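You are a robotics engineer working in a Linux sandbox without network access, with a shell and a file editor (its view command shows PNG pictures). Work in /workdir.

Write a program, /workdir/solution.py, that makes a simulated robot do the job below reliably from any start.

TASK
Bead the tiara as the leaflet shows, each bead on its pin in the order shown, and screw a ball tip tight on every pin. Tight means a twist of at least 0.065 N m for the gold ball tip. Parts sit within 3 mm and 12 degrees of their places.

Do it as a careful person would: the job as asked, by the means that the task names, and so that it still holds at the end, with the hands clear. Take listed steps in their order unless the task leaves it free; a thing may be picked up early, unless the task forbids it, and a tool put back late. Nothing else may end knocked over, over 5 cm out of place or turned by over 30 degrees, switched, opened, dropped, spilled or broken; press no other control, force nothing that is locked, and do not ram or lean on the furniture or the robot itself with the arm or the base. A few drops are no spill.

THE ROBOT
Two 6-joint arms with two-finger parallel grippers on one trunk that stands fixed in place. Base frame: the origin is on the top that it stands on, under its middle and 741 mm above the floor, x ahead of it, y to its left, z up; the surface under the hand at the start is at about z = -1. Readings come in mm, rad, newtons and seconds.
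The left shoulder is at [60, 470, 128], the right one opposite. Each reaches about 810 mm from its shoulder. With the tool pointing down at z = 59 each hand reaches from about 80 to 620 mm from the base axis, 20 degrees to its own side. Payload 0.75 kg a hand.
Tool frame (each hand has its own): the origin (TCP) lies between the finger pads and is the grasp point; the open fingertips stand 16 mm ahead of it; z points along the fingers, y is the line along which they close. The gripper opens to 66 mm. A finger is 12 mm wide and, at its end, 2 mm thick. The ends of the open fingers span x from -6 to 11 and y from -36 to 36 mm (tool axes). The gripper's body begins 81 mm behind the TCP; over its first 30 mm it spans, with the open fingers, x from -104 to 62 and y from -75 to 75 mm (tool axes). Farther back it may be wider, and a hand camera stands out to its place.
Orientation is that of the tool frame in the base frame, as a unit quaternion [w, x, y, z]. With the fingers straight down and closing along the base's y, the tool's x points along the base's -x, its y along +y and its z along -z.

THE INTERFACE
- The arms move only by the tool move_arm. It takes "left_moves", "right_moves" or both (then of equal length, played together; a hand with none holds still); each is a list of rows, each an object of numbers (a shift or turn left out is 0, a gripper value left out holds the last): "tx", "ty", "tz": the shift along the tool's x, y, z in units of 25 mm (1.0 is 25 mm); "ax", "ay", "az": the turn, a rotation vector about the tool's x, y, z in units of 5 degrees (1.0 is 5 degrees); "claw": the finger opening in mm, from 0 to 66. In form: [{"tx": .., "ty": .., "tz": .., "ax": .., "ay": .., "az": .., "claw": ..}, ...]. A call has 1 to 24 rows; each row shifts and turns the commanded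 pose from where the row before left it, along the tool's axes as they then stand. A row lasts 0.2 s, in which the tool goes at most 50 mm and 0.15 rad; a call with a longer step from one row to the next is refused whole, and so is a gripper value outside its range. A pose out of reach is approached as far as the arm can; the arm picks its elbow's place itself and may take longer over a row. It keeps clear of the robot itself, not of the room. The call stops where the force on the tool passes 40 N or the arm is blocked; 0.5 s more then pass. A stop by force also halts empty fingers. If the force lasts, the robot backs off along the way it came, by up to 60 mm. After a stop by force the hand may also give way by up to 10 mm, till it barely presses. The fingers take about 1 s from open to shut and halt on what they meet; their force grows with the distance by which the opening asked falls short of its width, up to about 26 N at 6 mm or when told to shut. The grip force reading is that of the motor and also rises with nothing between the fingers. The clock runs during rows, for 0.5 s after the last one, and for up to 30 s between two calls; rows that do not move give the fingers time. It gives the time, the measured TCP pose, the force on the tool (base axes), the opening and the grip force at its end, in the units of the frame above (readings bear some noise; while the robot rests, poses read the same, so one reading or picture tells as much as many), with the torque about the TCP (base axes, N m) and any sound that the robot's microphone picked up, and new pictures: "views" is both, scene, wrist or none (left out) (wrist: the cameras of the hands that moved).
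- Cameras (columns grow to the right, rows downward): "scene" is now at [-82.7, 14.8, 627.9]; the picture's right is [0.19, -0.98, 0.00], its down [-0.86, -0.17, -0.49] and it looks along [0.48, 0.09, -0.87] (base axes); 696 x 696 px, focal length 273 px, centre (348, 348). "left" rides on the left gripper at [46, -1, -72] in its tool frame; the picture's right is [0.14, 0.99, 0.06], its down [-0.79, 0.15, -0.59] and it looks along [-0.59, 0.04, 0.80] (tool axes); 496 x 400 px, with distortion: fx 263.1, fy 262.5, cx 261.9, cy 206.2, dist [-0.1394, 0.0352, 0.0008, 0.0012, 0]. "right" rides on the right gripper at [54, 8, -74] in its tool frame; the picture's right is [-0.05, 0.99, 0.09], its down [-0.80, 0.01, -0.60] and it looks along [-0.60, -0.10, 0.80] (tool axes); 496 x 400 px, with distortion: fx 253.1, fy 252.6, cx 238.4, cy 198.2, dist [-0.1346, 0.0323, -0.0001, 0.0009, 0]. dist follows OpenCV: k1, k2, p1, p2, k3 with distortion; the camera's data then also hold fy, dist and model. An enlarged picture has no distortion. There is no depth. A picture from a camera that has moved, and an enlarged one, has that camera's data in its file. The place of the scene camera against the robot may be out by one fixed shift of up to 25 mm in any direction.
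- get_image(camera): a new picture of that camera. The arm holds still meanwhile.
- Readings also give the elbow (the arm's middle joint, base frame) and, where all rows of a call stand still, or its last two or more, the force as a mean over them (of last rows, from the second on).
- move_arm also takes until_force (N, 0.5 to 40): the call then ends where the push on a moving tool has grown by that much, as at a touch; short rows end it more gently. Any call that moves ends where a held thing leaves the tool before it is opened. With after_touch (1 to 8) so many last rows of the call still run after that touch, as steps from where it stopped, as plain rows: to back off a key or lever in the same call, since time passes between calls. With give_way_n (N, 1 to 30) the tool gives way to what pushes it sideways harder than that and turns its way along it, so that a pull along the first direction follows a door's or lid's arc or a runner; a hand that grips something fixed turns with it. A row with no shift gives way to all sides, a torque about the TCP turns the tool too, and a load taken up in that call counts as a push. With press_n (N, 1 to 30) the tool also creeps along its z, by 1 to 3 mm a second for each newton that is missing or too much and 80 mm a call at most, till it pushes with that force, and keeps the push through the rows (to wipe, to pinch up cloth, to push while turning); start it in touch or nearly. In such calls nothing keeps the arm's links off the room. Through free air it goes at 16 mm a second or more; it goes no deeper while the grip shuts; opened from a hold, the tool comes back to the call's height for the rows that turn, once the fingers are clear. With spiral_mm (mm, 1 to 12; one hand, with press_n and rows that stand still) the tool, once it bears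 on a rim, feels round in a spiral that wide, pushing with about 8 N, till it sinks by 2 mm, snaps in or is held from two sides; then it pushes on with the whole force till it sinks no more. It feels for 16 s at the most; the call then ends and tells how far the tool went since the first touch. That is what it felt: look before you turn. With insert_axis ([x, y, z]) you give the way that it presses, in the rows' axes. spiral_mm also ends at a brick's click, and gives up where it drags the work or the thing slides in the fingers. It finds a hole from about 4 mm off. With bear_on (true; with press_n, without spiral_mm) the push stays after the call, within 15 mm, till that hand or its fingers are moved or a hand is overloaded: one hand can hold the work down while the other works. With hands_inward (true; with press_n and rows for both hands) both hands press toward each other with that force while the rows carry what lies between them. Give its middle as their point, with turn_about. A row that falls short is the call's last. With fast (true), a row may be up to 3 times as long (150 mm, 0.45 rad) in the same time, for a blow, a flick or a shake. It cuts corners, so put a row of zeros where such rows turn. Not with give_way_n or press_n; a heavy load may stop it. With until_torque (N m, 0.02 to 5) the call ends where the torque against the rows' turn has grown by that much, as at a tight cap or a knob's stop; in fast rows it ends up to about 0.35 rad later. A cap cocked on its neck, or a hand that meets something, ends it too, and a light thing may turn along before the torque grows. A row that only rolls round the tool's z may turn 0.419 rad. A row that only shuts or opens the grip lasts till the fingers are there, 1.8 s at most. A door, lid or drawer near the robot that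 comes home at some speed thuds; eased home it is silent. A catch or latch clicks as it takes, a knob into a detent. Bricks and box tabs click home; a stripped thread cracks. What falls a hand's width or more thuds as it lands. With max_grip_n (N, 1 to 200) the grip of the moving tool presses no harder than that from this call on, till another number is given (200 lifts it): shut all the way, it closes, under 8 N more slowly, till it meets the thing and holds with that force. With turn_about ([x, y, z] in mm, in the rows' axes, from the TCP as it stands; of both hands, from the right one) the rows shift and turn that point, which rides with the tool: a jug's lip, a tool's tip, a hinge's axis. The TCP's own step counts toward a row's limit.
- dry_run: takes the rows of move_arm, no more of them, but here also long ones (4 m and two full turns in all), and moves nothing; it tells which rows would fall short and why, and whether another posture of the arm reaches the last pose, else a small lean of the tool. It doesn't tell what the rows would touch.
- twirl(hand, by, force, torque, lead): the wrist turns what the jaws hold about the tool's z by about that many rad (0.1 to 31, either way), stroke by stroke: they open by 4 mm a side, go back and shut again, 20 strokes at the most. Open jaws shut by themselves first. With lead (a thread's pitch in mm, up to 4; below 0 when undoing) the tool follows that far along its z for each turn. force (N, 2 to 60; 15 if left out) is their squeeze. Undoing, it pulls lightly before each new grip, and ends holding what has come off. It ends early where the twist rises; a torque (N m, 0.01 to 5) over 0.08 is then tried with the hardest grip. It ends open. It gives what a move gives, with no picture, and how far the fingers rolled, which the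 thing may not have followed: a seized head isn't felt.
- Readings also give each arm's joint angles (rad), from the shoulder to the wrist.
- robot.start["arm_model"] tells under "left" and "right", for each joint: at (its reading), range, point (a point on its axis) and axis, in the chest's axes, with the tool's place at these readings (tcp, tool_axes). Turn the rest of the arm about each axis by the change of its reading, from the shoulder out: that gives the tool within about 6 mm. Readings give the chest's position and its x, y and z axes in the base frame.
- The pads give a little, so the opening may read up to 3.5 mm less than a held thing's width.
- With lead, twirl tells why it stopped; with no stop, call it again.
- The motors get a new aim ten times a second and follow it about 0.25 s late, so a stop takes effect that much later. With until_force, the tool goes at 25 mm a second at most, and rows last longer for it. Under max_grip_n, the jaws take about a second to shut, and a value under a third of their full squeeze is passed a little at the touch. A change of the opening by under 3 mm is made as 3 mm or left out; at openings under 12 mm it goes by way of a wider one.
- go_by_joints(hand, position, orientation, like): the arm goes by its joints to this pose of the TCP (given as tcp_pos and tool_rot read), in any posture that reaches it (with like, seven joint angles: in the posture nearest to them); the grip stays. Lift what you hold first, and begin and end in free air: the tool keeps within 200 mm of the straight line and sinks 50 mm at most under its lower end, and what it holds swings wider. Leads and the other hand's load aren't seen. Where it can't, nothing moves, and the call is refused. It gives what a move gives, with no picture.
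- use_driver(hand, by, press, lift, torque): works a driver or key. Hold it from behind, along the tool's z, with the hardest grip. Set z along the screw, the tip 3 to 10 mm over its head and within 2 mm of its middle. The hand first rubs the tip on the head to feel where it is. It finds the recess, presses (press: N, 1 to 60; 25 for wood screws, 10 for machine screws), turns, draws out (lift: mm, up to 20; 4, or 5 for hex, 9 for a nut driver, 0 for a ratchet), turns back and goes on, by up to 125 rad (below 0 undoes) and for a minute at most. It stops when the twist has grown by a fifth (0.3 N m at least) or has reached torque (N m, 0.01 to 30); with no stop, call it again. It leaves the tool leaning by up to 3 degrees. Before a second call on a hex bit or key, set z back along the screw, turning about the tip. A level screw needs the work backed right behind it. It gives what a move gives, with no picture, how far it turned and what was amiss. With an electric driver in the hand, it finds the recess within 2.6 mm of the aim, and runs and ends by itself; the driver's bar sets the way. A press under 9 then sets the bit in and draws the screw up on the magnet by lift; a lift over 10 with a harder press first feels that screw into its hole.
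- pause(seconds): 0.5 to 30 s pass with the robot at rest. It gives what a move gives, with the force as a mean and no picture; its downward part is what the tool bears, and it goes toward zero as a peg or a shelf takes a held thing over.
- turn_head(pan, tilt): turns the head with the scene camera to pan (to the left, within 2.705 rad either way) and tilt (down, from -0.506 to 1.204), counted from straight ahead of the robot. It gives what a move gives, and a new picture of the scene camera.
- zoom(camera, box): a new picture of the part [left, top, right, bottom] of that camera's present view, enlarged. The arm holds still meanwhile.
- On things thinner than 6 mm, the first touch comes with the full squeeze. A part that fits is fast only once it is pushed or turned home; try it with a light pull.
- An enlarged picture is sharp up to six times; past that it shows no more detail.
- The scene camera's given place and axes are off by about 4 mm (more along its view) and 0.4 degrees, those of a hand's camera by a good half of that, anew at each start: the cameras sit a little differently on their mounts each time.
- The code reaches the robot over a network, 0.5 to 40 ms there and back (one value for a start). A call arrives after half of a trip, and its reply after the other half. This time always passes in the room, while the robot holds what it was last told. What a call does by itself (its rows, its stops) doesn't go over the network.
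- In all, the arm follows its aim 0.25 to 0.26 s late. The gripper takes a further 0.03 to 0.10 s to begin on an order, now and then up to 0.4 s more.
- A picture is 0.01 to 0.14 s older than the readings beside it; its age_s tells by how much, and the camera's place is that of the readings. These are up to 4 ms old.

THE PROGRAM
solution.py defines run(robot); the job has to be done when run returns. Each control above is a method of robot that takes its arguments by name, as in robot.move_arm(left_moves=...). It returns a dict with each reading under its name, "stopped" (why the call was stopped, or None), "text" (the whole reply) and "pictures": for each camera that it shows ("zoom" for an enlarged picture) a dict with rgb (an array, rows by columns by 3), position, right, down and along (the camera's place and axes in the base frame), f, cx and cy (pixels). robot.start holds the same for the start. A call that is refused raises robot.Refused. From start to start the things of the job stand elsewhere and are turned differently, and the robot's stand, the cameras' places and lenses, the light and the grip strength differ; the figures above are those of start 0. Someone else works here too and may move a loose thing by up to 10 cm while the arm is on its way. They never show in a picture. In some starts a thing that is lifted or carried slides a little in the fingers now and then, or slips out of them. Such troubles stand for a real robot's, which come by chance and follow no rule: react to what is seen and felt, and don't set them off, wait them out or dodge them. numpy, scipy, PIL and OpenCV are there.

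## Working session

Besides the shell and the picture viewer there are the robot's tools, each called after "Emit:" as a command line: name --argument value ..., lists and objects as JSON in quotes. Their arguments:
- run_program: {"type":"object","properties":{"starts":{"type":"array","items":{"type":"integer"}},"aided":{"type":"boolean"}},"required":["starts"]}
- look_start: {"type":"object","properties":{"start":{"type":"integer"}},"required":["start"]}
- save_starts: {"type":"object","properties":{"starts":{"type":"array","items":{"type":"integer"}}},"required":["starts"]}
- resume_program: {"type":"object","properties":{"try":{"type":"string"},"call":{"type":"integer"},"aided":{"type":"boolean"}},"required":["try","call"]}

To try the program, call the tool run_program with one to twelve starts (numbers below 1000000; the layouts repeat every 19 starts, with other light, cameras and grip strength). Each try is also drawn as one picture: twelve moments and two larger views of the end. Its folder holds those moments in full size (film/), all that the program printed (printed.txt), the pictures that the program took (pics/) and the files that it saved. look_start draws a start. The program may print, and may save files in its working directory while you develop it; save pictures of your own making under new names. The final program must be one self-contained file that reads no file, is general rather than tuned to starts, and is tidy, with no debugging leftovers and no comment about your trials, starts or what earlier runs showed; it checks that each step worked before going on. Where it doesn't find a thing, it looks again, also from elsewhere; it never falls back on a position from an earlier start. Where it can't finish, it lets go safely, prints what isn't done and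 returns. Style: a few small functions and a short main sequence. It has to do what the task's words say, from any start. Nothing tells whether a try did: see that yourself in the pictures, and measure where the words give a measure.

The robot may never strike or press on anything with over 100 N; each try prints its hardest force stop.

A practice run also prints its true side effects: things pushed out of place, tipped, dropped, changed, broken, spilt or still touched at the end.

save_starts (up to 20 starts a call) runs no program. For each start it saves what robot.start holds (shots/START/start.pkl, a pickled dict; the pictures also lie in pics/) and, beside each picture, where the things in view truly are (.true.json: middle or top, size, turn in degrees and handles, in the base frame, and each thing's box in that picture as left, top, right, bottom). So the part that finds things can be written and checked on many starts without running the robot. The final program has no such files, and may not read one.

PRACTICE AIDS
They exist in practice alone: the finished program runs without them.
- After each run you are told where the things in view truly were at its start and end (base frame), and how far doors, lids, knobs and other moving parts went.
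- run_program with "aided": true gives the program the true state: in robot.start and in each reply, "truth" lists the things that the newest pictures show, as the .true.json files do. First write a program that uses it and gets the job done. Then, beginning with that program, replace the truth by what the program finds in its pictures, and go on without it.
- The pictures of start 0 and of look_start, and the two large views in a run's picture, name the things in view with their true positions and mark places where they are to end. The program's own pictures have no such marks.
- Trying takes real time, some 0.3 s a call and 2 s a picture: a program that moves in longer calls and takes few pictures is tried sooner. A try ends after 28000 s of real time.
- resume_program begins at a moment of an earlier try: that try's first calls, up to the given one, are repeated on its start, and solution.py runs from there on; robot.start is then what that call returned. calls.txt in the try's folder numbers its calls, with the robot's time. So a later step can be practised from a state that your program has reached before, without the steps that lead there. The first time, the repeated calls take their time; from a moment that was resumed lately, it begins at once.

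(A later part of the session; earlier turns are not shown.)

```bash
cd /workdir && cat src/a_geom.py src/b_view.py src/c_things.py
```

```text
"""Bead the tiara as its leaflet shows and screw a ball tip tight on every pin."""
from itertools import product

import cv2
import numpy as np
from scipy.optimize import least_squares
from scipy.spatial.transform import Rotation

UP = np.array([0.0, 0.0, 1.0])


class Setback(Exception):
    """A step did not work out."""


def first(option):
    """Sort key of options that begin with their cost."""
    return option[0]


def best(fits):
    """The one of some (pose, share) fits with the greatest share."""
    return max(fits, key=lambda fit: fit[1])


# ---------------------------------------------------------------- geometry (mm, rad)

def turn(vector):
    return cv2.Rodrigues(np.asarray(vector, float))[0]


def rotvec(R):
    return Rotation.from_matrix(R).as_rotvec()


def length(v):
    return np.linalg.norm(v, axis=-1)


def unit(v):
    return np.asarray(v, float) / (length(v)[..., None] + 1e-12)


def angle(a, b):
    return np.arctan2(length(np.cross(a, b)), np.dot(a, b))


def level(degrees):
    """Horizontal direction at an angle from x."""
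    return np.array([np.cos(np.radians(degrees)), np.sin(np.radians(degrees)), 0.0])


def standing(axis):
    """Axes whose z is the given direction and whose y is level."""
    return turn(UP * np.arctan2(axis[1], axis[0])) @ turn([0, angle(axis, UP), 0])


def pointing_down(yaw, tilt=0.0):
    """Tool axes, fingers down (degrees); a tilt above 0 lifts the camera's side."""
    return turn(UP * np.radians(yaw)) @ np.diag([-1.0, 1.0, -1.0]) @ turn([0, np.radians(tilt), 0])


def lathe(profile, sides=32):
    """Corners of a solid of revolution about z, from its (radius, height) pairs."""
    a = np.arange(sides) * 2 * np.pi / sides
    return np.vstack([np.c_[r * np.cos(a), r * np.sin(a), np.full(sides, z)] for r, z in profile])


def block(*spans, spacing=1e3):
    """Points that fill a box."""
    return np.array(list(product(*[np.linspace(a, b, 2 + int(abs(b - a) / spacing)) for a, b in spans])))


class Pose:
    """Place and axes of a rigid thing."""

    def __init__(self, p, R=np.eye(3)):
        self.p, self.R = np.array(p, float), R

    def __call__(self, points):
        return np.asarray(points, float) @ self.R.T + self.p

    def __mul__(self, other):
        return Pose(self(other.p), self.R @ other.R)

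    def inverse(self):
        return Pose(-self.R.T @ self.p, self.R.T)

    def moved(self, shift, twist=(0, 0, 0)):
        return Pose(self.p + shift, turn(twist) @ self.R)

    @property
    def axis(self):
        return self.R[:, 2]


# ---------------------------------------------------------------- pictures

def contrast(jump, tint):
    """How well a jump in log colour suits an edge; tint weighs red, green, blue and any change."""
    tint = np.asarray(tint, np.float32)
    return (jump * tint[..., :3]).sum(-1) + tint[..., 3] * length(jump)


def hue(colours):
    """Red and blue against green, of a list of log colours."""
    return np.median(colours[:, ::2] - colours[:, 1:2], axis=0)


def camera_of(picture):
    return Pose(picture["position"], turn(rotvec(np.array([picture[k] for k in ("right", "down", "along")]).T)))


def enlarge(robot, name, lens, camera, point, radius):
    """A view of what lies within a radius of a point, from a camera with the given lens and pose."""
    x, y, depth = camera.inverse()(point)
    at, (k1, k2) = np.array([x, y]) / depth, lens.get("dist", (0, 0))[:2]
    size, spread = np.array(lens["rgb"].shape[1::-1]), min(at @ at, 2.0)
    half = size / 2 / np.clip(size[1] / 2 * depth / (lens["f"] * radius), 1.02, 6)
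    middle = np.clip(at * (1 + k1 * spread + k2 * spread ** 2) * lens["f"] + [lens["cx"], lens["cy"]], half, size - half)
    return View(robot.zoom(camera=name, box=np.r_[middle - half, middle + half].tolist())["pictures"]["zoom"], camera)


class View:
    """A picture without distortion, and the pose of its camera."""

    def __init__(self, picture, camera):
        self.camera, self.f, self.centre = camera, picture["f"], np.array([picture["cx"], picture["cy"]]) - 0.5
        self.log = cv2.GaussianBlur(np.log(picture["rgb"].astype(np.float32) + 15), (0, 0), 0.8)
        self.hidden = np.zeros(self.log.shape[:2], np.uint8)

    def project(self, points):
        c = (points - self.camera.p) @ self.camera.R
        return c[..., :2] / np.maximum(c[..., 2:], 1.0) * self.f + self.centre

    def at_height(self, pixel, z):
        ray = self.camera.R @ np.r_[(pixel - self.centre) / self.f, 1.0]
        return self.camera.p + ray * (z - self.camera.p[2]) / min(ray[2], -1e-3)

    def px_per_mm(self, point):
        return self.f / max((point - self.camera.p) @ self.camera.axis, 1.0)

    def sample(self, image, pixels):
        flat = pixels.astype(np.float32).reshape(len(pixels), -1, 2)
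        out = cv2.remap(image, flat[..., 0], flat[..., 1], cv2.INTER_LINEAR, borderMode=cv2.BORDER_REPLICATE)
        return out.reshape(pixels.shape[:-1] + image.shape[2:])

    def shows(self, pixels, margin=2):
        return ((pixels > margin) & (pixels < np.array(self.hidden.shape[::-1]) - 1 - margin)).all(-1)

    def cover(self, mask, solid):
        pixels = self.project(solid[(solid - self.camera.p) @ self.camera.axis > 10])
        if len(pixels) > 2:
            cv2.fillConvexPoly(mask, cv2.convexHull(np.round(np.clip(pixels, -30000, 30000) * 8).astype(np.int32)), 255, shift=3)

    def hide(self, solids):
        """Mark convex solids as blocking the sight."""
        mask = np.zeros_like(self.hidden)
        for solid in solids:
            self.cover(mask, solid)
        self.hidden |= cv2.dilate(mask, np.ones((5, 5), np.uint8))

    def outline(self, solids, tint, covers=()):
        """Points on the free silhouette of convex solids, each with its outward normal in the picture and its tint."""
        mask, points, normals = self.hidden.copy(), [], []
        for solid in [*solids, *covers]:
            self.cover(mask, solid)
        for solid in solids:
            pixels = self.project(solid)
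            ring = cv2.convexHull(pixels.astype(np.float32), returnPoints=False)[:, 0]
            ring = np.r_[ring, ring[0]]
            sides = np.diff(pixels[ring], axis=0)
            run = np.r_[0, np.cumsum(length(sides))]
            count = int(np.clip(run[-1] / 4, 12, 160))
            at = (np.arange(count) + 0.5) * run[-1] / count
            points.append(np.array([np.interp(at, run, solid[ring, k]) for k in range(3)]).T)
            normals.append(unit(sides[np.searchsorted(run, at) - 1][:, ::-1] * [1, -1]))
        points, normals = np.vstack(points), np.vstack(normals)
        pixels = self.project(points)
        free = self.shows(pixels) & (self.sample(mask, pixels + 2.5 * normals) == 0)
        return points[free], normals[free], np.tile(tint, (free.sum(), 1))

    def edges(self, pixels, normals, tints, reach):
        """For each outline point the offset of the best edge along its normal, and that edge's strength."""
        steps = np.arange(-np.ceil(reach) - 2, np.ceil(reach) + 2.5, 0.5)
        colours = self.sample(self.log, pixels[:, None] + normals[:, None] * steps[:, None])
        strength, steps = np.maximum(contrast(colours[:, :-4] - colours[:, 4:], tints[:, None]), 0), steps[2:-2]
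        peak = (strength[:, 1:-1] >= strength[:, :-2]) & (strength[:, 1:-1] >= strength[:, 2:])
        liking = np.sqrt(strength[:, 1:-1]) * peak * np.exp(-0.5 * (steps[1:-1] / reach) ** 2)
        top, each = liking.argmax(1) + 1, np.arange(len(pixels))
        a, b, c = (strength[each, top + k] for k in (-1, 0, 1))
        return steps[top] + 0.25 * np.clip((a - c) / (a - 2 * b + c - 1e-6), -1, 1), b * (liking.max(1) > 0)

    def fit(self, thing, pose, reaches, doubt):
        """Move a thing's pose till its outline lies on edges; also tells the share of it that does.

        reaches are search widths in px; doubt is how far the pose may be out along and about its own axes.
        """
        axes = np.kron(np.eye(2), pose.R)
        total, stiffness, share = np.zeros(6), axes / np.square(doubt) @ axes.T, 0.0
        for reach in reaches:
            points, normals, tints = thing.outline(self, pose)
            if len(points) < 10:
                return pose, 0.0
            miss, strength = self.edges(self.project(points), normals, tints, reach)
            c = self.camera.inverse()(points)
            slope = np.c_[normals, -(normals * c[:, :2]).sum(1) / c[:, 2]] * (self.f / c[:, 2:]) @ self.camera.R.T
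            J, step = np.c_[slope, np.cross(points - pose.p, slope)], np.zeros(6)
            trust = strength ** 2 / (strength ** 2 + 0.05 ** 2)
            for width in (reach, reach / 2, reach / 3):
                weight = trust / (1 + ((miss - J @ step) / width) ** 2) ** 2 / (2 + reach) ** 2
                step = np.linalg.solve(J.T @ (J * weight[:, None]) + stiffness, J.T @ (weight * miss) - stiffness @ total)
            pose, total = pose.moved(step[:3], step[3:]), total + step
            share = np.mean(trust * np.exp(-0.5 * ((miss - J @ step) / (0.45 * reach)) ** 2))
        return pose, share

    def align(self, thing, pose, reach, plane=np.eye(3)[:2]):
        """Shift a thing's pose in a plane, by up to reach mm, to where its outline matches best."""
        points, normals, tints = thing.outline(self, pose)
        if len(points) < 10:
            return pose
        scale, thin = self.px_per_mm(pose.p), slice(None, None, len(points) // 200 + 1)
        stride = max(1.0, reach * scale / 35)
        smooth, span = cv2.GaussianBlur(self.log, (0, 0), 0.6 * stride), np.arange(-reach, reach, stride / scale)
        shifts = np.array(list(product(span, span))) @ plane
        at, across = self.project(points[thin, None] + shifts), normals[thin, None] * stride
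        jump = self.sample(smooth, at - across) - self.sample(smooth, at + across)
        return pose.moved(shifts[(np.tanh(contrast(jump, tints[thin, None]) / 0.25) * self.shows(at)).sum(0).argmax()])


# ---------------------------------------------------------------- shapes of the things

GOLD = (0.6, 0.3, -0.9, 0.15)
THREAD_START = 2.8  # how far a pin's end goes into a ball tip before the thread takes
THREAD_RUN = 2.0  # how much farther it goes till the tip is tight
PITCH = 0.8


def barrel(height, *radii):
    """Profile of a bead, from its radii between the middle and an end."""
    half = list(zip(radii, np.array([0, 0.4, 0.7, 0.9, 1]) * height / 2))
    return half + [(r, -z) for r, z in half[1:]]


# For each kind of part: its profile about its middle, the tint of its edge, and its looks (red and blue against green, shine).
KINDS = {
    "purple bead": (barrel(19.1, 11, 10.6, 9.4, 7.8, 6.7), (0.2, -0.7, 0.5, 0.25), (0.55, 0.67, 0.25)),
    "red bead": (barrel(16.1, 9, 8.6, 7.6, 6.3, 5.3), (0.7, -0.5, -0.2, 0.25), (1.09, 0.07, 0.42)),
    "white bead": (barrel(13.1, 7.65, 7.35, 6.7, 5.6, 4.5), (0.0, 0.1, 0.5, 0.7), (0.04, -0.07, 0.07)),
    "blue bead": (barrel(19.2, 7, 6.9, 6.55, 6.1, 5.45), (-0.7, 0.1, 0.6, 0.2), (-0.74, 0.37, 0.08)),
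    "green bead": (barrel(16.1, 9, 8.6, 7.6, 6.3, 5.3), (-0.5, 0.7, -0.2, 0.25), (-0.67, -0.52, 0.32)),
    "yellow bead": (barrel(13.1, 7.65, 7.35, 6.7, 5.6, 4.5), GOLD, (0.23, -1.16, 0.44)),
    "ball tip": ([(4.5, -7.7), (6.3, -5.2), (7, -2.8), (7, 1.8), (6.3, 4.4), (4.1, 6.8), (1.5, 7.7)], GOLD, (0.27, -0.72, 0.63)),
}


class Kind:
    """Shape of a bead or of a ball tip at the size of the kit."""

    def __init__(self, name, size):
        profile, self.tint, self.looks = KINDS[name]
        self.name, self.is_bead, self.solid = name, name.endswith("bead"), lathe(profile) * size
        self.radius, self.height = self.solid[:, 0].max(), np.ptp(self.solid[:, 2])
        self.reach, self.bore = max(self.radius, self.height / 2), (3.2 if self.is_bead else 2.2) * size
        self.is_long = self.reach > 1.2 * self.radius

    def depth(self, axis):
        """How far it reaches below its middle when its axis points that way."""
        return -(self.solid @ standing(axis)[2]).min()

    def rim(self, view, pose, radius):
        """A circle round the hole that faces the camera, if one does."""
        facing = unit(view.camera.p - pose.p) @ pose.axis
        if (abs(facing) if self.is_bead else -facing) > 0.3:
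            return pose(lathe([(radius * self.bore, np.sign(facing) * self.height / 2)], 24))

    def crease(self, view, pose):
        """The stretch in sight of the line where a ball tip's dome meets its body."""
        outward = lathe([(1, 0)], 64) @ pose.R.T
        points = pose.p + self.radius * (outward + 0.25 * pose.axis)
        pixels = view.project(points)
        normals = unit((view.project(points + np.cross(outward, pose.axis)) - pixels)[:, ::-1] * [1, -1])
        seen = ((unit(view.camera.p - points) * outward).sum(1) > 0.2) & (view.sample(view.hidden, pixels) == 0)
        return points[seen], normals[seen], np.tile([0, 0, 0, 0.4], (seen.sum(), 1))

    def outline(self, view, pose):
        lines, rim = [view.outline([pose(self.solid)], self.tint)], self.rim(view, pose, 1)
        if rim is not None:
            rim, outward, tints = view.outline([rim], self.tint)
            lines.append((rim, -outward, tints))
        if not self.is_bead:
            lines.append(self.crease(view, pose))
        return [np.vstack(column) for column in zip(*lines)]

    def marks_show(self, view, pose):
        """Above 0 where hole and crease are seen as they should be at this pose, below 0 where they are missing."""
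        score, scale = 0.0, view.px_per_mm(pose.p)
        if self.rim(view, pose, 1) is not None:
            hole, face = (view.sample(view.log, view.project(self.rim(view, pose, radius))[None]).max(2) for radius in (0.6, 1.3))
            score += np.tanh(np.median(face - hole) / 0.3) - 0.4
        points, normals, tints = self.crease(view, pose)
        if not self.is_bead and len(points) > 5:
            miss, strength = view.edges(view.project(points), normals, tints, 0.8 * scale)
            score += np.mean(np.tanh(strength / 0.06) * np.exp(-0.5 * (miss / scale / 0.3) ** 2)) - 0.5
        return score

    def rests(self):
        """The directions in which its axis may point when it lies loose."""
        lying = [level(a) * np.sin(lean) + UP * np.cos(lean) for lean in np.radians([70, 90] if self.is_bead else [83, 106]) for a in range(0, 360, 15)]
        return np.array([UP] + (lying[24:36] if self.is_long else lying[:36] if self.is_bead else lying + [-UP]))

    def fit(self, view, pose, doubt, sway):
        """Fit a pose that may be out by so many mm along its axes, and by sway rad."""
        reaches = [reach * view.px_per_mm(pose.p) for reach in (4, 3, 2, 1.5, 1, 0.7, 0.5, 0.4) if reach <= max(doubt)]
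        return view.fit(self, pose, reaches, [*doubt, sway, sway, 0.001])

    def colour_shows(self, view, pixel, scale, grey, expected):
        """Whether the colour round a pixel is this kind's; where it is expected, it may be paled by reflections."""
        rings = np.multiply.outer([0, 0.15, 0.3, 0.45, 0.6, 0.7], lathe([(1, 0)], 16)[:, :2])
        colours = view.sample(view.log, pixel + rings * self.radius * scale)
        body, own, white = colours[3:].reshape(-1, 3), self.looks[:2], self.name == "white bead"
        seen = hue(body) - grey
        if expected:
            return length(seen) < 0.38 if white else unit(seen) @ unit(own) > 0.75 and length(seen) > 0.22 * length(own)
        looks = np.r_[seen, 0.4 * (colours[:5, :, 2].max() - np.median(body[:, 2]))]
        if white:
            return length(looks - self.looks) < 0.15 and np.median(body) > np.median(view.log[::8, ::8].max(2)) - 0.42
        nearest = min((angle(looks, KINDS[name][2]), name) for name in KINDS if name != "white bead")
        return nearest[1] == self.name and nearest[0] < 0.45 and length(looks) > 0.62 * length(self.looks)

    def glares(self, view, pose):
        """Whether the broad flat end of a long bead mirrors a lamp, which hides its colour."""
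        face = self.rim(view, pose, 1.35) if self.is_long else None
        return face is not None and np.median(view.sample(view.log, view.project(face)[None])) > np.median(view.log[::8, ::8]) + 0.4

    def spots(self, view, point, grey, expected):
        """Strength and pixel of each place where the kind shows; point is one at about that distance."""
        scale, ring, rim = view.px_per_mm(point), lathe([(1, 0)], 16)[:, :2], 20
        small = cv2.GaussianBlur(cv2.resize(view.log, None, fx=1 / scale, fy=1 / scale, interpolation=cv2.INTER_AREA), (0, 0), 0.7)
        padded, (rows, columns) = np.pad(small, ((rim, rim), (rim, rim), (0, 0)), "edge"), small.shape[:2]
        inside, outside = ([padded[y:y + rows, x:x + columns] for x, y in np.round(ring * radius + rim).astype(int)]
                           for radius in (0.65 * self.radius, 1.3 * self.reach + 1.5))
        jumps = np.sort([contrast(a - b, self.tint) for a, b in zip(inside, outside)], axis=0)
        score = cv2.GaussianBlur(jumps[2:8].mean(0), (0, 0), 1.2)
        for y, x in np.argwhere((score == cv2.dilate(score, np.ones((15, 15)))) & (score > 0.2)):
            pixel = (np.array([x, y]) + 0.5) * scale - 0.5
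            in_sight = view.shows(pixel, 0.5 * self.radius * scale) and not view.hidden[int(pixel[1]), int(pixel[0])]
            if in_sight and self.colour_shows(view, pixel, scale, grey, expected):
                yield score[y, x], pixel


class Part:
    """A loose part, the close views of it, how well its shape fits each of them, and by how much its pose leads any other."""

    def __init__(self, kind, point):
        self.kind, self.pose, self.sightings, self.shares, self.lead = kind, Pose(point), [], [], 0.0

    def learn(self, view, pixels):
        """Improve the pose by a close view in which the part shows at about one of the pixels; tells whether its shape is there."""
        kind, rests, at = self.kind, self.kind.rests(), self.pose.p
        starts = [view.at_height(pixel, at[2]) for pixel in pixels]
        found = [best(kind.fit(view, Pose(start, standing(axis)), [25] * 3, 0.05) for axis in rests) for start in starts]
        pose, share = max(found, key=lambda fit: fit[1] - length(view.at_height(view.project(fit[0].p), at[2]) - at) / 150, default=(None, 0))
        if share < 0.3:
            return False
        self.shares.append(share)
        self.intersect(self.sightings + [(view, pose)])
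        fits, votes = self.poll(kind)
        rest = votes.argmax()
        alike = abs(rests @ rests[rest]) if kind.is_bead else rests @ rests[rest]
        self.lead = votes[rest] - votes[alike < 0.8].max()
        self.intersect([(view, kind.fit(view, pose, [2] * 3, 0.2)[0] if rest else Pose(pose.p)) for view, pose, _ in fits[rest]])
        return True

    def poll(self, kind):
        """Fit a kind to all views, lying each way that it can; gives the fits and the votes for each way."""
        starts = [(view, view.at_height(view.project(pose.p), self.pose.p[2])) for view, pose in self.sightings]
        fits = [[(view, *kind.fit(view, Pose(start, standing(axis)), [3] * 3, 0.05)) for view, start in starts] for axis in kind.rests()]
        votes = np.array([sum(share + 0.3 * kind.marks_show(view, pose) for view, pose, share in each) for each in fits])
        votes[0] += 0.04 * len(starts)
        return fits, votes

    def intersect(self, sightings):
        """Take the pose that agrees best with those seen in some views; later and clearer views count more."""
        rays = [unit(pose.p - view.camera.p) for view, pose in sightings]
        weights = [(np.eye(3) - 0.99 * np.outer(ray, ray)) * 2 ** i * self.shares[i] ** 3 for i, ray in enumerate(rays)]
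        middle = np.linalg.solve(sum(weights), sum(weight @ pose.p for weight, (_, pose) in zip(weights, sightings)))
        self.pose, self.sightings = Pose(middle, standing(unit(sum(pose.axis for _, pose in sightings)))), sightings


class Pin:
    """A pin of the tiara, the kinds that are on it from the band up, and how far its ball tip is screwed down."""

    def __init__(self, name, bearing, top):
        self.name, self.foot, self.top = name, -68 * level(-bearing) + UP * 18.5, top
        self.stack, self.sunk = [], 0.0


class Tiara:
    """The band with its pins, held round a disc in the middle of the board."""

    def __init__(self):
        self.size, self.pose = 1.0, Pose([290, 15, 5])
        self.pins = [Pin(*pin) for pin in (("left outer", 68.1, 42.2), ("left inner", 33.9, 52.6), ("centre", 0, 91.5),
                                           ("right inner", -33.9, 52.6), ("right outer", -68.1, 42.2))]

    def end(self, pin):
        return self.pose(np.r_[pin.foot[:2], pin.top] * self.size)

    def seat(self, pin, place, kind=None):
        """Where the middle of the part at a place up a pin belongs."""
        kind = kind or pin.stack[place]
        if kind.is_bead:
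            return self.pose(pin.foot * self.size) + UP * (sum(below.height for below in pin.stack[:place]) + kind.height / 2)
        return self.end(pin) + UP * (kind.height / 2 - THREAD_START * self.size - pin.sunk)

    def pull(self, pin, seen):
        """Bring a pin under a point; the band turns round its disc more easily than it slides."""
        before, after = self.end(pin) - self.pose.p, seen - self.pose.p
        self.pose = self.pose.moved(0, UP * np.cross(before, after)[2] / (before[:2] @ after[:2]))
        self.pose = self.pose.moved((seen - self.end(pin)) * [1, 1, 0])

    def worn(self):
        """Solids a little larger than the parts on the pins."""
        return [kind.solid * 1.1 + self.seat(pin, i) for pin in self.pins for i, kind in enumerate(pin.stack)]

    def grey(self, view, pose):
        """The hue of the board round the band."""
        pixels = view.project(pose(lathe([(85, 0), (95, 0)]) * self.size))
        return hue(view.sample(view.log, pixels[view.shows(pixels) & (view.sample(view.hidden, pixels) == 0)]))

    def outline(self, view, pose):
        eye, solids = pose.inverse()(view.camera.p) / self.size, []
        for pin in self.pins:
            rise = pin.top - pin.foot[2]
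            solids += [lathe([(4.7, 0), (4.7, -3.8)], 20) + pin.foot, lathe([(1.55, 0), (1.55, rise - 2), (0.7, rise)], 12) + pin.foot]
        for start in range(-120, 120, 8):
            wall = [(70.2, 0)] if eye @ -level(start + 4) > 70 else []
            solids.append(np.array([-r * level(a) + UP * z for a in (start, start + 8) for r, z in [(65.8, 14.6), (70.2, 14.6)] + wall]))
        return view.outline([pose(solid * self.size) for solid in solids], GOLD, [(pose * self.pose.inverse())(solid) for solid in self.worn()])


class Thread:
    """The bright threaded stretch of a pin; its pose is that of the pin's end."""

    def __init__(self, size):
        self.solid = lathe([(1.65, -5.4), (1.65, -2.1), (0.8, -0.4)], 20) * size

    def outline(self, view, pose):
        return view.outline([pose(self.solid)], (0.7, 0.4, -0.6, 0.0))


class Leaflet:
    """The leaning card behind the board; its pose is that of the middle of its foot."""

    half_width, height, lean = 210, 260, 0.577

    def __init__(self):
        self.pose, corners = Pose([500, 0, 0]), block((0, 0), (-self.half_width, self.half_width), (0, self.height), spacing=30)
        self.solid = corners + np.outer(corners[:, 2], [self.lean, 0, 0])

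    def outline(self, view, pose):
        return view.outline([pose(self.solid)], (0.0, 0.1, 0.4, 0.3))


class Fingers:
    """The two fingers at an opening, in the tool's axes."""

    END = np.array([[8.2, 0, 15], [8.2, 1.7, 15], [-1.6, 0, 15], [-1.6, 1.7, 15]])
    ROOT = np.array([[15.4, 3, -20], [15.4, 16.5, -20], [-13.5, 3.1, -20], [-13.5, 16.5, -20]])

    def __init__(self, opening):
        self.opening = opening

    def both(self, points):
        return [(points + [0, self.opening / 2, 0]) * [1, side, 1] for side in (1, -1)]

    def cut(self, z):
        return self.END + (self.ROOT - self.END) * (15 - z) / 35

    def solids(self):
        return self.both(np.vstack([self.END, self.cut(-55)])) + self.both(block((-24, 32), (5, 45), (-36, -55)))

    def outline(self, view, pose):
        line = view.outline([pose(solid) for solid in self.both(np.vstack([self.END, self.ROOT]))], (-0.33, -0.33, -0.33, 0.1))
        near_end = pose.inverse()(line[0])[:, 2] > -12
        return [column[near_end] for column in line]
```

```bash
cd /workdir && cat src/d_arm.py src/e_bench.py
```

```text
# ---------------------------------------------------------------- the arms

SIX = [0, 1, 3, 4, 5, 6]  # which of the seven readings belong to real joints
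PARK = {"left": (170, 390, 170), "right": (192, -445, 170)}
WAYPOINTS = np.array([(230, 200, 170), (130, 200, 170), (200, 280, 70)])


def from_pole(points):
    """The distance of points from the pole that carries the head."""
    return np.hypot(points[:, 0] + 0.13 * points[:, 2], points[:, 1]) - 42


class Chain:
    """Kinematics of one arm whose joints read short by the given offsets."""

    def __init__(self, start, side, offsets=0.0):
        model, chest = start["arm_model"][side], UP * start["chest position"][2]
        self.at, self.limits = np.array(model["at"])[SIX] - offsets, np.array(model["range"])[SIX]
        self.points, self.axes = np.array(model["point"])[SIX] + chest, unit(np.array(model["axis"])[SIX])
        self.tool = Pose(model["tcp"] + chest, turn(rotvec(np.array(model["tool_axes"]).T)))
        self.shoulder, self.sense = self.points[1], np.sign(self.axes[5] @ self.tool.axis)

    def forward(self, q):
        """The tool's pose and its Jacobian."""
        R, shift, axes, points = np.eye(3), np.zeros(3), [], []
        for axis, point, change in zip(self.axes, self.points, q - self.at):
            axes.append(R @ axis)
            points.append(R @ point + shift)
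            R = R @ turn(axis * change)
            shift = points[-1] - R @ point
        tool, axes = Pose(shift, R) * self.tool, np.array(axes)
        return tool, np.vstack([np.cross(axes, tool.p - np.array(points)).T, axes.T])

    def pose(self, q):
        return self.forward(q)[0]

    def elbow(self, q):
        swing, lean = (turn(axis * change) for axis, change in zip(self.axes[:2], q - self.at))
        return self.shoulder + swing @ lean @ (self.points[2] - self.shoulder)

    def inverse(self, goal, spare=0.0):
        """Joint angles for a pose of the tool, or None where it is not reached with so many rad to spare."""
        wrist, home = goal.p - goal.axis * length(self.tool.p - self.points[4]) - self.shoulder, self.points[4] - self.shoulder
        if not 200 < length(wrist) < 600:
            return None
        swing = (np.arctan2(wrist[1], wrist[0]) - np.arctan2(home[1], home[0])) * self.axes[0, 2]
        q = np.array([self.at[0] + swing, 0.2, 1.4, 0.0, 1.5, 0.0])
        between = self.pose(q).R.T @ goal.R
        q[5] = np.arctan2(between[1, 0] - between[0, 1], between[0, 0] + between[1, 1]) * self.sense
        for _ in range(25):
            tool, J = self.forward(q)
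            step = np.linalg.solve(J, np.r_[goal.p - tool.p, rotvec(goal.R @ tool.R.T)])
            q += step * min(1, 0.4 / (abs(step).max() + 1e-12))
            if abs(step).max() < 1e-4:
                q[5] = (q[5] + np.pi) % (2 * np.pi) - np.pi
                room = min(*q - self.limits[:, 0], *self.limits[:, 1] - q, q[2] - 0.48, 1.73 - abs(q[3]), q[4] - 0.27)
                forearm = np.linspace(self.elbow(q), self.shoulder + wrist, 20)
                return q if room > 0.05 + spare and from_pole(forearm).min() > 28 else None
        return None


class Arm:
    """One arm with its hand and camera; it moves along joint paths and allows for the joints' friction."""

    def __init__(self, robot, side):
        self.robot, self.side, self.lens = robot, side, robot.start["pictures"][side]
        self.nominal = self.chain = Chain(robot.start, side)
        self.read(robot.start)
        self.aim, self.eye, self.eye_share = self.q, self.tool.inverse() * camera_of(self.lens), 0.6
        self.held, self.grey, outward = None, np.zeros(2), [1, 1 if side == "left" else -1, 1]
        self.park, *self.waypoints = (self.nominal.inverse(Pose(point, pointing_down(0))) for point in [PARK[side], *WAYPOINTS * outward])

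    @property
    def tool(self):
        return self.chain.pose(self.q)

    def cloud(self, opening, laden=False):
        """Points on the hand in the tool's axes, and the margin that each needs."""
        fingers, across = Fingers(opening), np.linspace(0, 1, 3)[:, None, None]
        sections = np.array([fingers.cut(z) for z in range(15, -40, -5)])
        sections = (sections[:, :2].reshape(-1, 3) * across + sections[:, 2:].reshape(-1, 3) * (1 - across)).reshape(-1, 3)
        points = np.vstack([*fingers.both(sections), *fingers.both(block((-24, 32), (4, 28), (-36, -62), spacing=20)),
                            block((-24, 27), (-76, 76), (-64, -100), spacing=20), block((-104, -45), (-25, 25), (-86, -145), spacing=26),
                            self.eye(block((-14, 14), (-14, 14), (-28, 2), spacing=16)), block((-36, 36), (-36, 36), (-115, -235), spacing=40)])
        if laden and self.held:
            points = np.vstack([points, self.held.pose(self.held.kind.solid[::4])])
        return points, 0.5 + 0.07 * np.maximum(15 - points[:, 2], 0)

    def raised(self, q, rise):
        """Joint angles with the hand higher by that much: straight up, or else swung up at the shoulder."""
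        tool, J = self.chain.forward(q)
        above = self.chain.inverse(tool.moved(UP * rise))
        if above is not None and abs(above - q).max() < 1.2:
            return above
        return q + np.eye(6)[1] * rise * np.sign(J[2, 1]) / max(abs(J[2, 1]), 250)

    def read(self, reply):
        """Take the joint angles that agree best with all readings of a reply."""
        q = np.array(reply[self.side + "_joint angles"])[SIX]
        tool, J = self.nominal.forward(q)
        axes = Rotation.from_quat(np.roll(reply[self.side + "_tool_rot"], -1)).as_matrix()
        weight = 1 / np.repeat([0.15, 0.001], 3)
        miss = np.r_[reply[self.side + "_tcp_pos"] - tool.p, rotvec(axes @ tool.R.T)] * weight
        self.q = q + np.linalg.lstsq(np.vstack([J * weight[:, None], np.eye(6) / 0.0006]), np.r_[miss, np.zeros(6)], rcond=None)[0]
        self.opening, self.reply = reply[self.side + "_gripper_width"], reply

    def slack(self, q):
        """By how much the command has to lead each joint: its sag and its friction."""
        reach = length((self.nominal.pose(q).p - self.nominal.shoulder)[:2])
        return np.array([0, 15 - 0.062 * reach, 0, 0, 0, 0]) / 1e3, np.array([1.2, 2.5 + 0.023 * reach, 6.5, 3.5, 2.5, 2]) / 1e3

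    def rows(self, a, b, speed):
        """Rows of move_arm that take the command from joint angles a to b."""
        for count in range(1, 200):
            poses = [self.nominal.pose(q) for q in np.linspace(a, b, count + 1)]
            steps = [before.inverse() * after for before, after in zip(poses, poses[1:])]
            steps = np.array([np.r_[step.p / 25, np.degrees(rotvec(step.R)) / 5] for step in steps])
            if length(steps[:, :3]).max() * 25 < speed * 0.2 and length(steps[:, 3:]).max() < 1.6:
                break
        return [dict(zip(("tx", "ty", "tz", "ax", "ay", "az"), step.tolist())) for step in steps]

    def play(self, rows, **options):
        """Run rows; tells whether a twist that was asked for ended them."""
        for i in range(0, len(rows), 24):
            self.read(self.robot.move_arm(**{self.side + "_moves": rows[i:i + 24]}, **options))
            if self.reply["stopped"]:
                self.aim = self.q
                if "torque grew" not in self.reply["stopped"]:
                    raise Setback(f"the {self.side} arm was {self.reply['stopped']}")
                return True
        return False

    def follow(self, path, speed=200, opening=None, touching=False):
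        """Move through a list of joint angles; the fingers go to the given opening meanwhile."""
        before = last = self.q
        lag, rows = self.aim - self.q, []
        for goal in path:
            sag, friction = self.slack(goal)
            way = np.where(abs(goal - last) > 8e-4, np.sign(goal - last), 0)
            lag = np.where(way != 0, sag + way * friction, lag)
            for aim, pace in [(last + lag, 200)] * (speed < 100) + [(goal + lag, speed)]:
                rows, self.aim = rows + self.rows(self.aim, aim, pace), aim
            before, last = last, goal
        if opening is not None:
            rows[0]["claw"] = float(opening)
        self.play(rows + [{}])
        if not touching:
            likely = np.where((self.q - before) * way > 0.003, lag, np.clip(self.aim - self.q, sag - friction, sag + friction))
            self.aim = self.aim + (self.q + likely - self.aim) * (0.5 if speed < 100 else 0.9)

    def glide(self, goal, speed=50, **options):
        """Move the tool straight to a pose nearby."""
        now = self.tool
        twist, count = rotvec(goal.R @ now.R.T), 1 + int(length(goal.p - now.p) / 40)
        path = [self.chain.inverse(now.moved((goal.p - now.p) * t, twist * t)) for t in np.arange(1, count + 1) / count]
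        if any(q is None or abs(q[5] - self.q[5]) > np.pi for q in path):
            raise Setback(f"a pose is out of the {self.side} arm's reach")
        self.follow(path, speed, **options)

    def rise(self, height):
        self.glide(self.tool.moved(UP * height))

    def roll(self, by, **options):
        """Turn the hand about the tool's z; tells how far it got and whether the twist stopped it."""
        count, before = 1 + int(abs(by) / 0.28), self.q[5]
        self.aim = self.aim + np.eye(6)[5] * by * self.chain.sense
        stopped = self.play([{"az": float(np.degrees(by / count) / 5)}] * count, **options)
        return (self.q[5] - before) * self.chain.sense, stopped

    def grip(self, opening):
        self.play([{"claw": float(opening)}])

    def look(self, point, radius):
        """A view of what lies round a point, with the fingers marked as hiding."""
        view = enlarge(self.robot, self.side, self.lens, self.tool * self.eye, point, radius)
        view.hide(self.tool(solid) for solid in Fingers(self.opening).solids())
        return view


# ---------------------------------------------------------------- the bench and ways through it

HOVER = 22
SPARE = 0.08
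SPINS = np.array([turn(UP * np.radians(spin)) for spin in range(0, 360, 15)])


class Bench:
    """What stands on the table, and where a hand may go among it."""

    PEGS = np.array(list(product((-101, -41, 19), (-236, -181, -126, 126, 181, 236), [4])))
    CLIPS = np.array([-68 * level(131), -68 * level(-131)]) + UP * 19
    MOUNTS = np.array([[0, 0, 50, 56]] + [[60, y, top, radius] for y in (470, -470) for top, radius in ((170, 75), (120, 112))])

    def __init__(self):
        self.tiara, self.leaflet, self.loose = Tiara(), Leaflet(), []
        self.kit, self.home, self.shunned = self.tiara.pose, self.tiara.pose, []

    @property
    def board(self):
        """The board lies as the kit was found, and slides along with the tiara."""
        return Pose([*self.tiara.pose.p[:2], self.kit.p[2]], self.kit.R)

    def slabs(self, points):
        """For table, board, disc and band: how far points lie outside each, and how far above it."""
        x, y, z = np.moveaxis(self.board.inverse()(points) / self.tiara.size, -1, 0)
        r = np.hypot(x, y)
        outside = [r * 0 - 1e3, np.maximum(abs(x + 23.5) - 120.5, abs(y) - 282), r - 66, np.maximum(abs(r - 68) - 2.5, x - 48)]
        return np.array(outside) * self.tiara.size, np.array([z + 11.5, z, z - 12, z - 15]) * self.tiara.size

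    def floor(self, point):
        """The point under a point on which a thing would come to rest."""
        outside, above = self.slabs(point)
        return point - UP * above[:3][outside[:3] < 0].min()

    def is_open(self, point):
        """Whether a loose part can lie at a point: not in the band, its clips or a fixture, nor on the robot's own mounts."""
        taken = min(self.slabs(point)[0][3], *length(self.board(self.CLIPS * self.tiara.size) - point) - 7, self.fixtures(point[None]).min()) < 4
        return point[0] > -20 and not taken and (length(self.MOUNTS[:, :2] - point[:2]) > 0.9 * self.MOUNTS[:, 3]).all()

    def columns(self, but):
        """Top middle and radius of each upright round obstacle."""
        tiara, size = self.tiara, self.tiara.size
        found = [[*top, 1.5] for top in self.board(self.PEGS * size)] + [[*top, 9] for top in self.board(self.CLIPS * size)]
        found += [[*part.pose.p + UP * part.kind.reach, part.kind.reach + 1] for part in self.loose if part is not but]
        for pin in tiara.pins:
            found += [[*tiara.pose(pin.foot * size), 5]] + [[*tiara.end(pin), 4]] * (pin is not but)
            found += [[*tiara.seat(pin, i) + UP * kind.height * 0.4, kind.radius] for i, kind in enumerate(pin.stack) if pin is not but]
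        return np.vstack([found, self.MOUNTS])

    def clearings(self, arms, but):
        """Level spots, clear of other things, that both hands can reach; the roomiest first."""
        columns, found = self.columns(but), []
        for point in product(range(110, 420, 20), range(-120, 121, 20), [0]):
            spot = self.floor(np.array(point, float))
            ground = [self.floor(spot + 14 * level(a))[2] for a in range(0, 360, 45)]
            room = min((length(columns[:, :2] - spot[:2]) - columns[:, 3]).min(), self.gaps(spot[None] + UP * 20, columns)[4, 0] - 70)
            reached = all(length(spot + UP * 240 - arm.chain.shoulder) < 585 for arm in arms)
            if reached and room > 22 and np.ptp(ground) < 1 and self.slabs(spot)[0][3] > 14:
                found.append((min(room, 45) + 0.5 * spot[2] - 0.05 * length(spot - self.tiara.pose.p), spot))
        return [spot for _, spot in sorted(found, key=lambda item: -item[0])]

    def fixtures(self, points):
        """The distance of points from the walls, from the wall lamp and from the things at the table's left end."""
        x, y, z = self.home.inverse()(points).T
        lamp = length(np.c_[np.minimum(x - 222, 0), y - 354, z - 238]) - 75
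        return np.array([np.minimum(y + 675, 365 - x), lamp, np.maximum(550 - y, z - 75)])

    def gaps(self, points, columns):
        """The distance of each point from each obstacle."""
        outside, above = self.slabs(points)
        x, y, z = self.leaflet.pose.inverse()(points).T
        card = np.maximum.reduce([(z * Leaflet.lean - x) * 0.86 - 4, abs(y) - Leaflet.half_width - 4, z - Leaflet.height - 4])
        near = columns[length(columns[:, :2] - points[:, :2].mean(0)) < 220 + columns[:, 3]]
        beside = np.hypot(points[:, 0] - near[:, :1], points[:, 1] - near[:, 1:2]) - near[:, 3:]
        return np.vstack([np.maximum(outside, above), card, self.fixtures(points), from_pole(points), np.maximum(beside, points[:, 2] - near[:, 2:3])])

    def room(self, arm, pose):
        cloud, margin = arm.cloud(arm.opening)
        return (self.gaps(pose(cloud), self.columns(None)) - margin).min()

    def stances(self, arm, site, tilt, point, opening, but=None, rise=HOVER, leeway=0):
        """Cost and pose of each way to have a site at a point of the tool, tilted against the site's axis; best first."""
        poses = [Pose(site.p - R @ point, R) for R in site.R @ SPINS @ pointing_down(0, tilt) if R[2, 2] < -0.45 and abs(R[2, 1]) < 0.3]
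        poses = [pose for pose in poses if not any(length(pose.p - bad.p) < 6 and length(rotvec(pose.R @ bad.R.T)) < 0.15 for bad in self.shunned)]
        if not poses:
            return []
        (cloud, margin), columns, found = arm.cloud(opening), self.columns(but), []
        sight = np.linspace(point, arm.eye.p, 16)[1:]
        for pose in poses:
            gaps = (self.gaps(pose(cloud), columns) - margin).min(1)
            q = arm.chain.inverse(pose, SPARE) if gaps.min() > -leeway else None
            if q is not None and arm.chain.inverse(pose.moved(UP * rise), SPARE) is not None:
                strain = 0.1 * q[5] ** 2 + 0.3 * q[3] ** 2 + 3 * np.exp(-3 * q[2]) + 10 * abs(pose.R[2, 1])
                hidden = max(6 - self.gaps(pose(sight), columns).min(), 0)
                found.append((3 * np.exp(-gaps / 5).sum() + 10 * max(-gaps.min(), 0) + strain + hidden, pose))
        return sorted(found, key=first)

    def shortfall(self, arm, path):
        """By how much hand or elbow come too near to anything along a list of joint angles; more room is asked far from both ends."""
        (cloud, margin), columns = arm.cloud(arm.opening, laden=True), self.columns(None)
        steps = [q for a, b in zip(path, path[1:]) for q in np.linspace(a, b, 2 + int(abs(b - a).max() / 0.03))]
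        hands = [arm.chain.pose(q)(cloud) for q in steps]
        gaps = np.array([(self.gaps(hand, columns) - margin).min() for hand in hands])
        out, back = (0.2 * np.array([length(hand - hands[end]).mean() for hand in hands]) + min(gaps[end], 2) - 2 for end in (0, -1))
        elbow = self.fixtures(np.array([arm.chain.elbow(q) for q in steps])).min(0)
        return max((np.minimum(np.minimum(out, back), 10) - gaps).max(), min(elbow[0], 90) - elbow.min())

    def route(self, arm, goal):
        """Joint angles that lead to a goal, as low over the table as is safe; or None."""
        plain = product([[]] + [[q] for q in arm.waypoints], sorted(product((0, 25, 55, 100, 160), repeat=2), key=sum))
        picks, tried = np.random.default_rng(0).integers(3, size=(25, 6)), []
        for via, rises in [*plain, *(([np.choose(pick, [arm.q, q, goal])], (0, 55)) for pick in picks for q in arm.waypoints)]:
            path = [arm.raised(arm.q, rises[0]), *via, arm.raised(goal, rises[1]), goal]
            tried.append((self.shortfall(arm, [arm.q] + path), path))
            if tried[-1][0] <= 0:
                break
        shortfall, path = min(tried, key=first)
        return path if shortfall < 8 else None
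```

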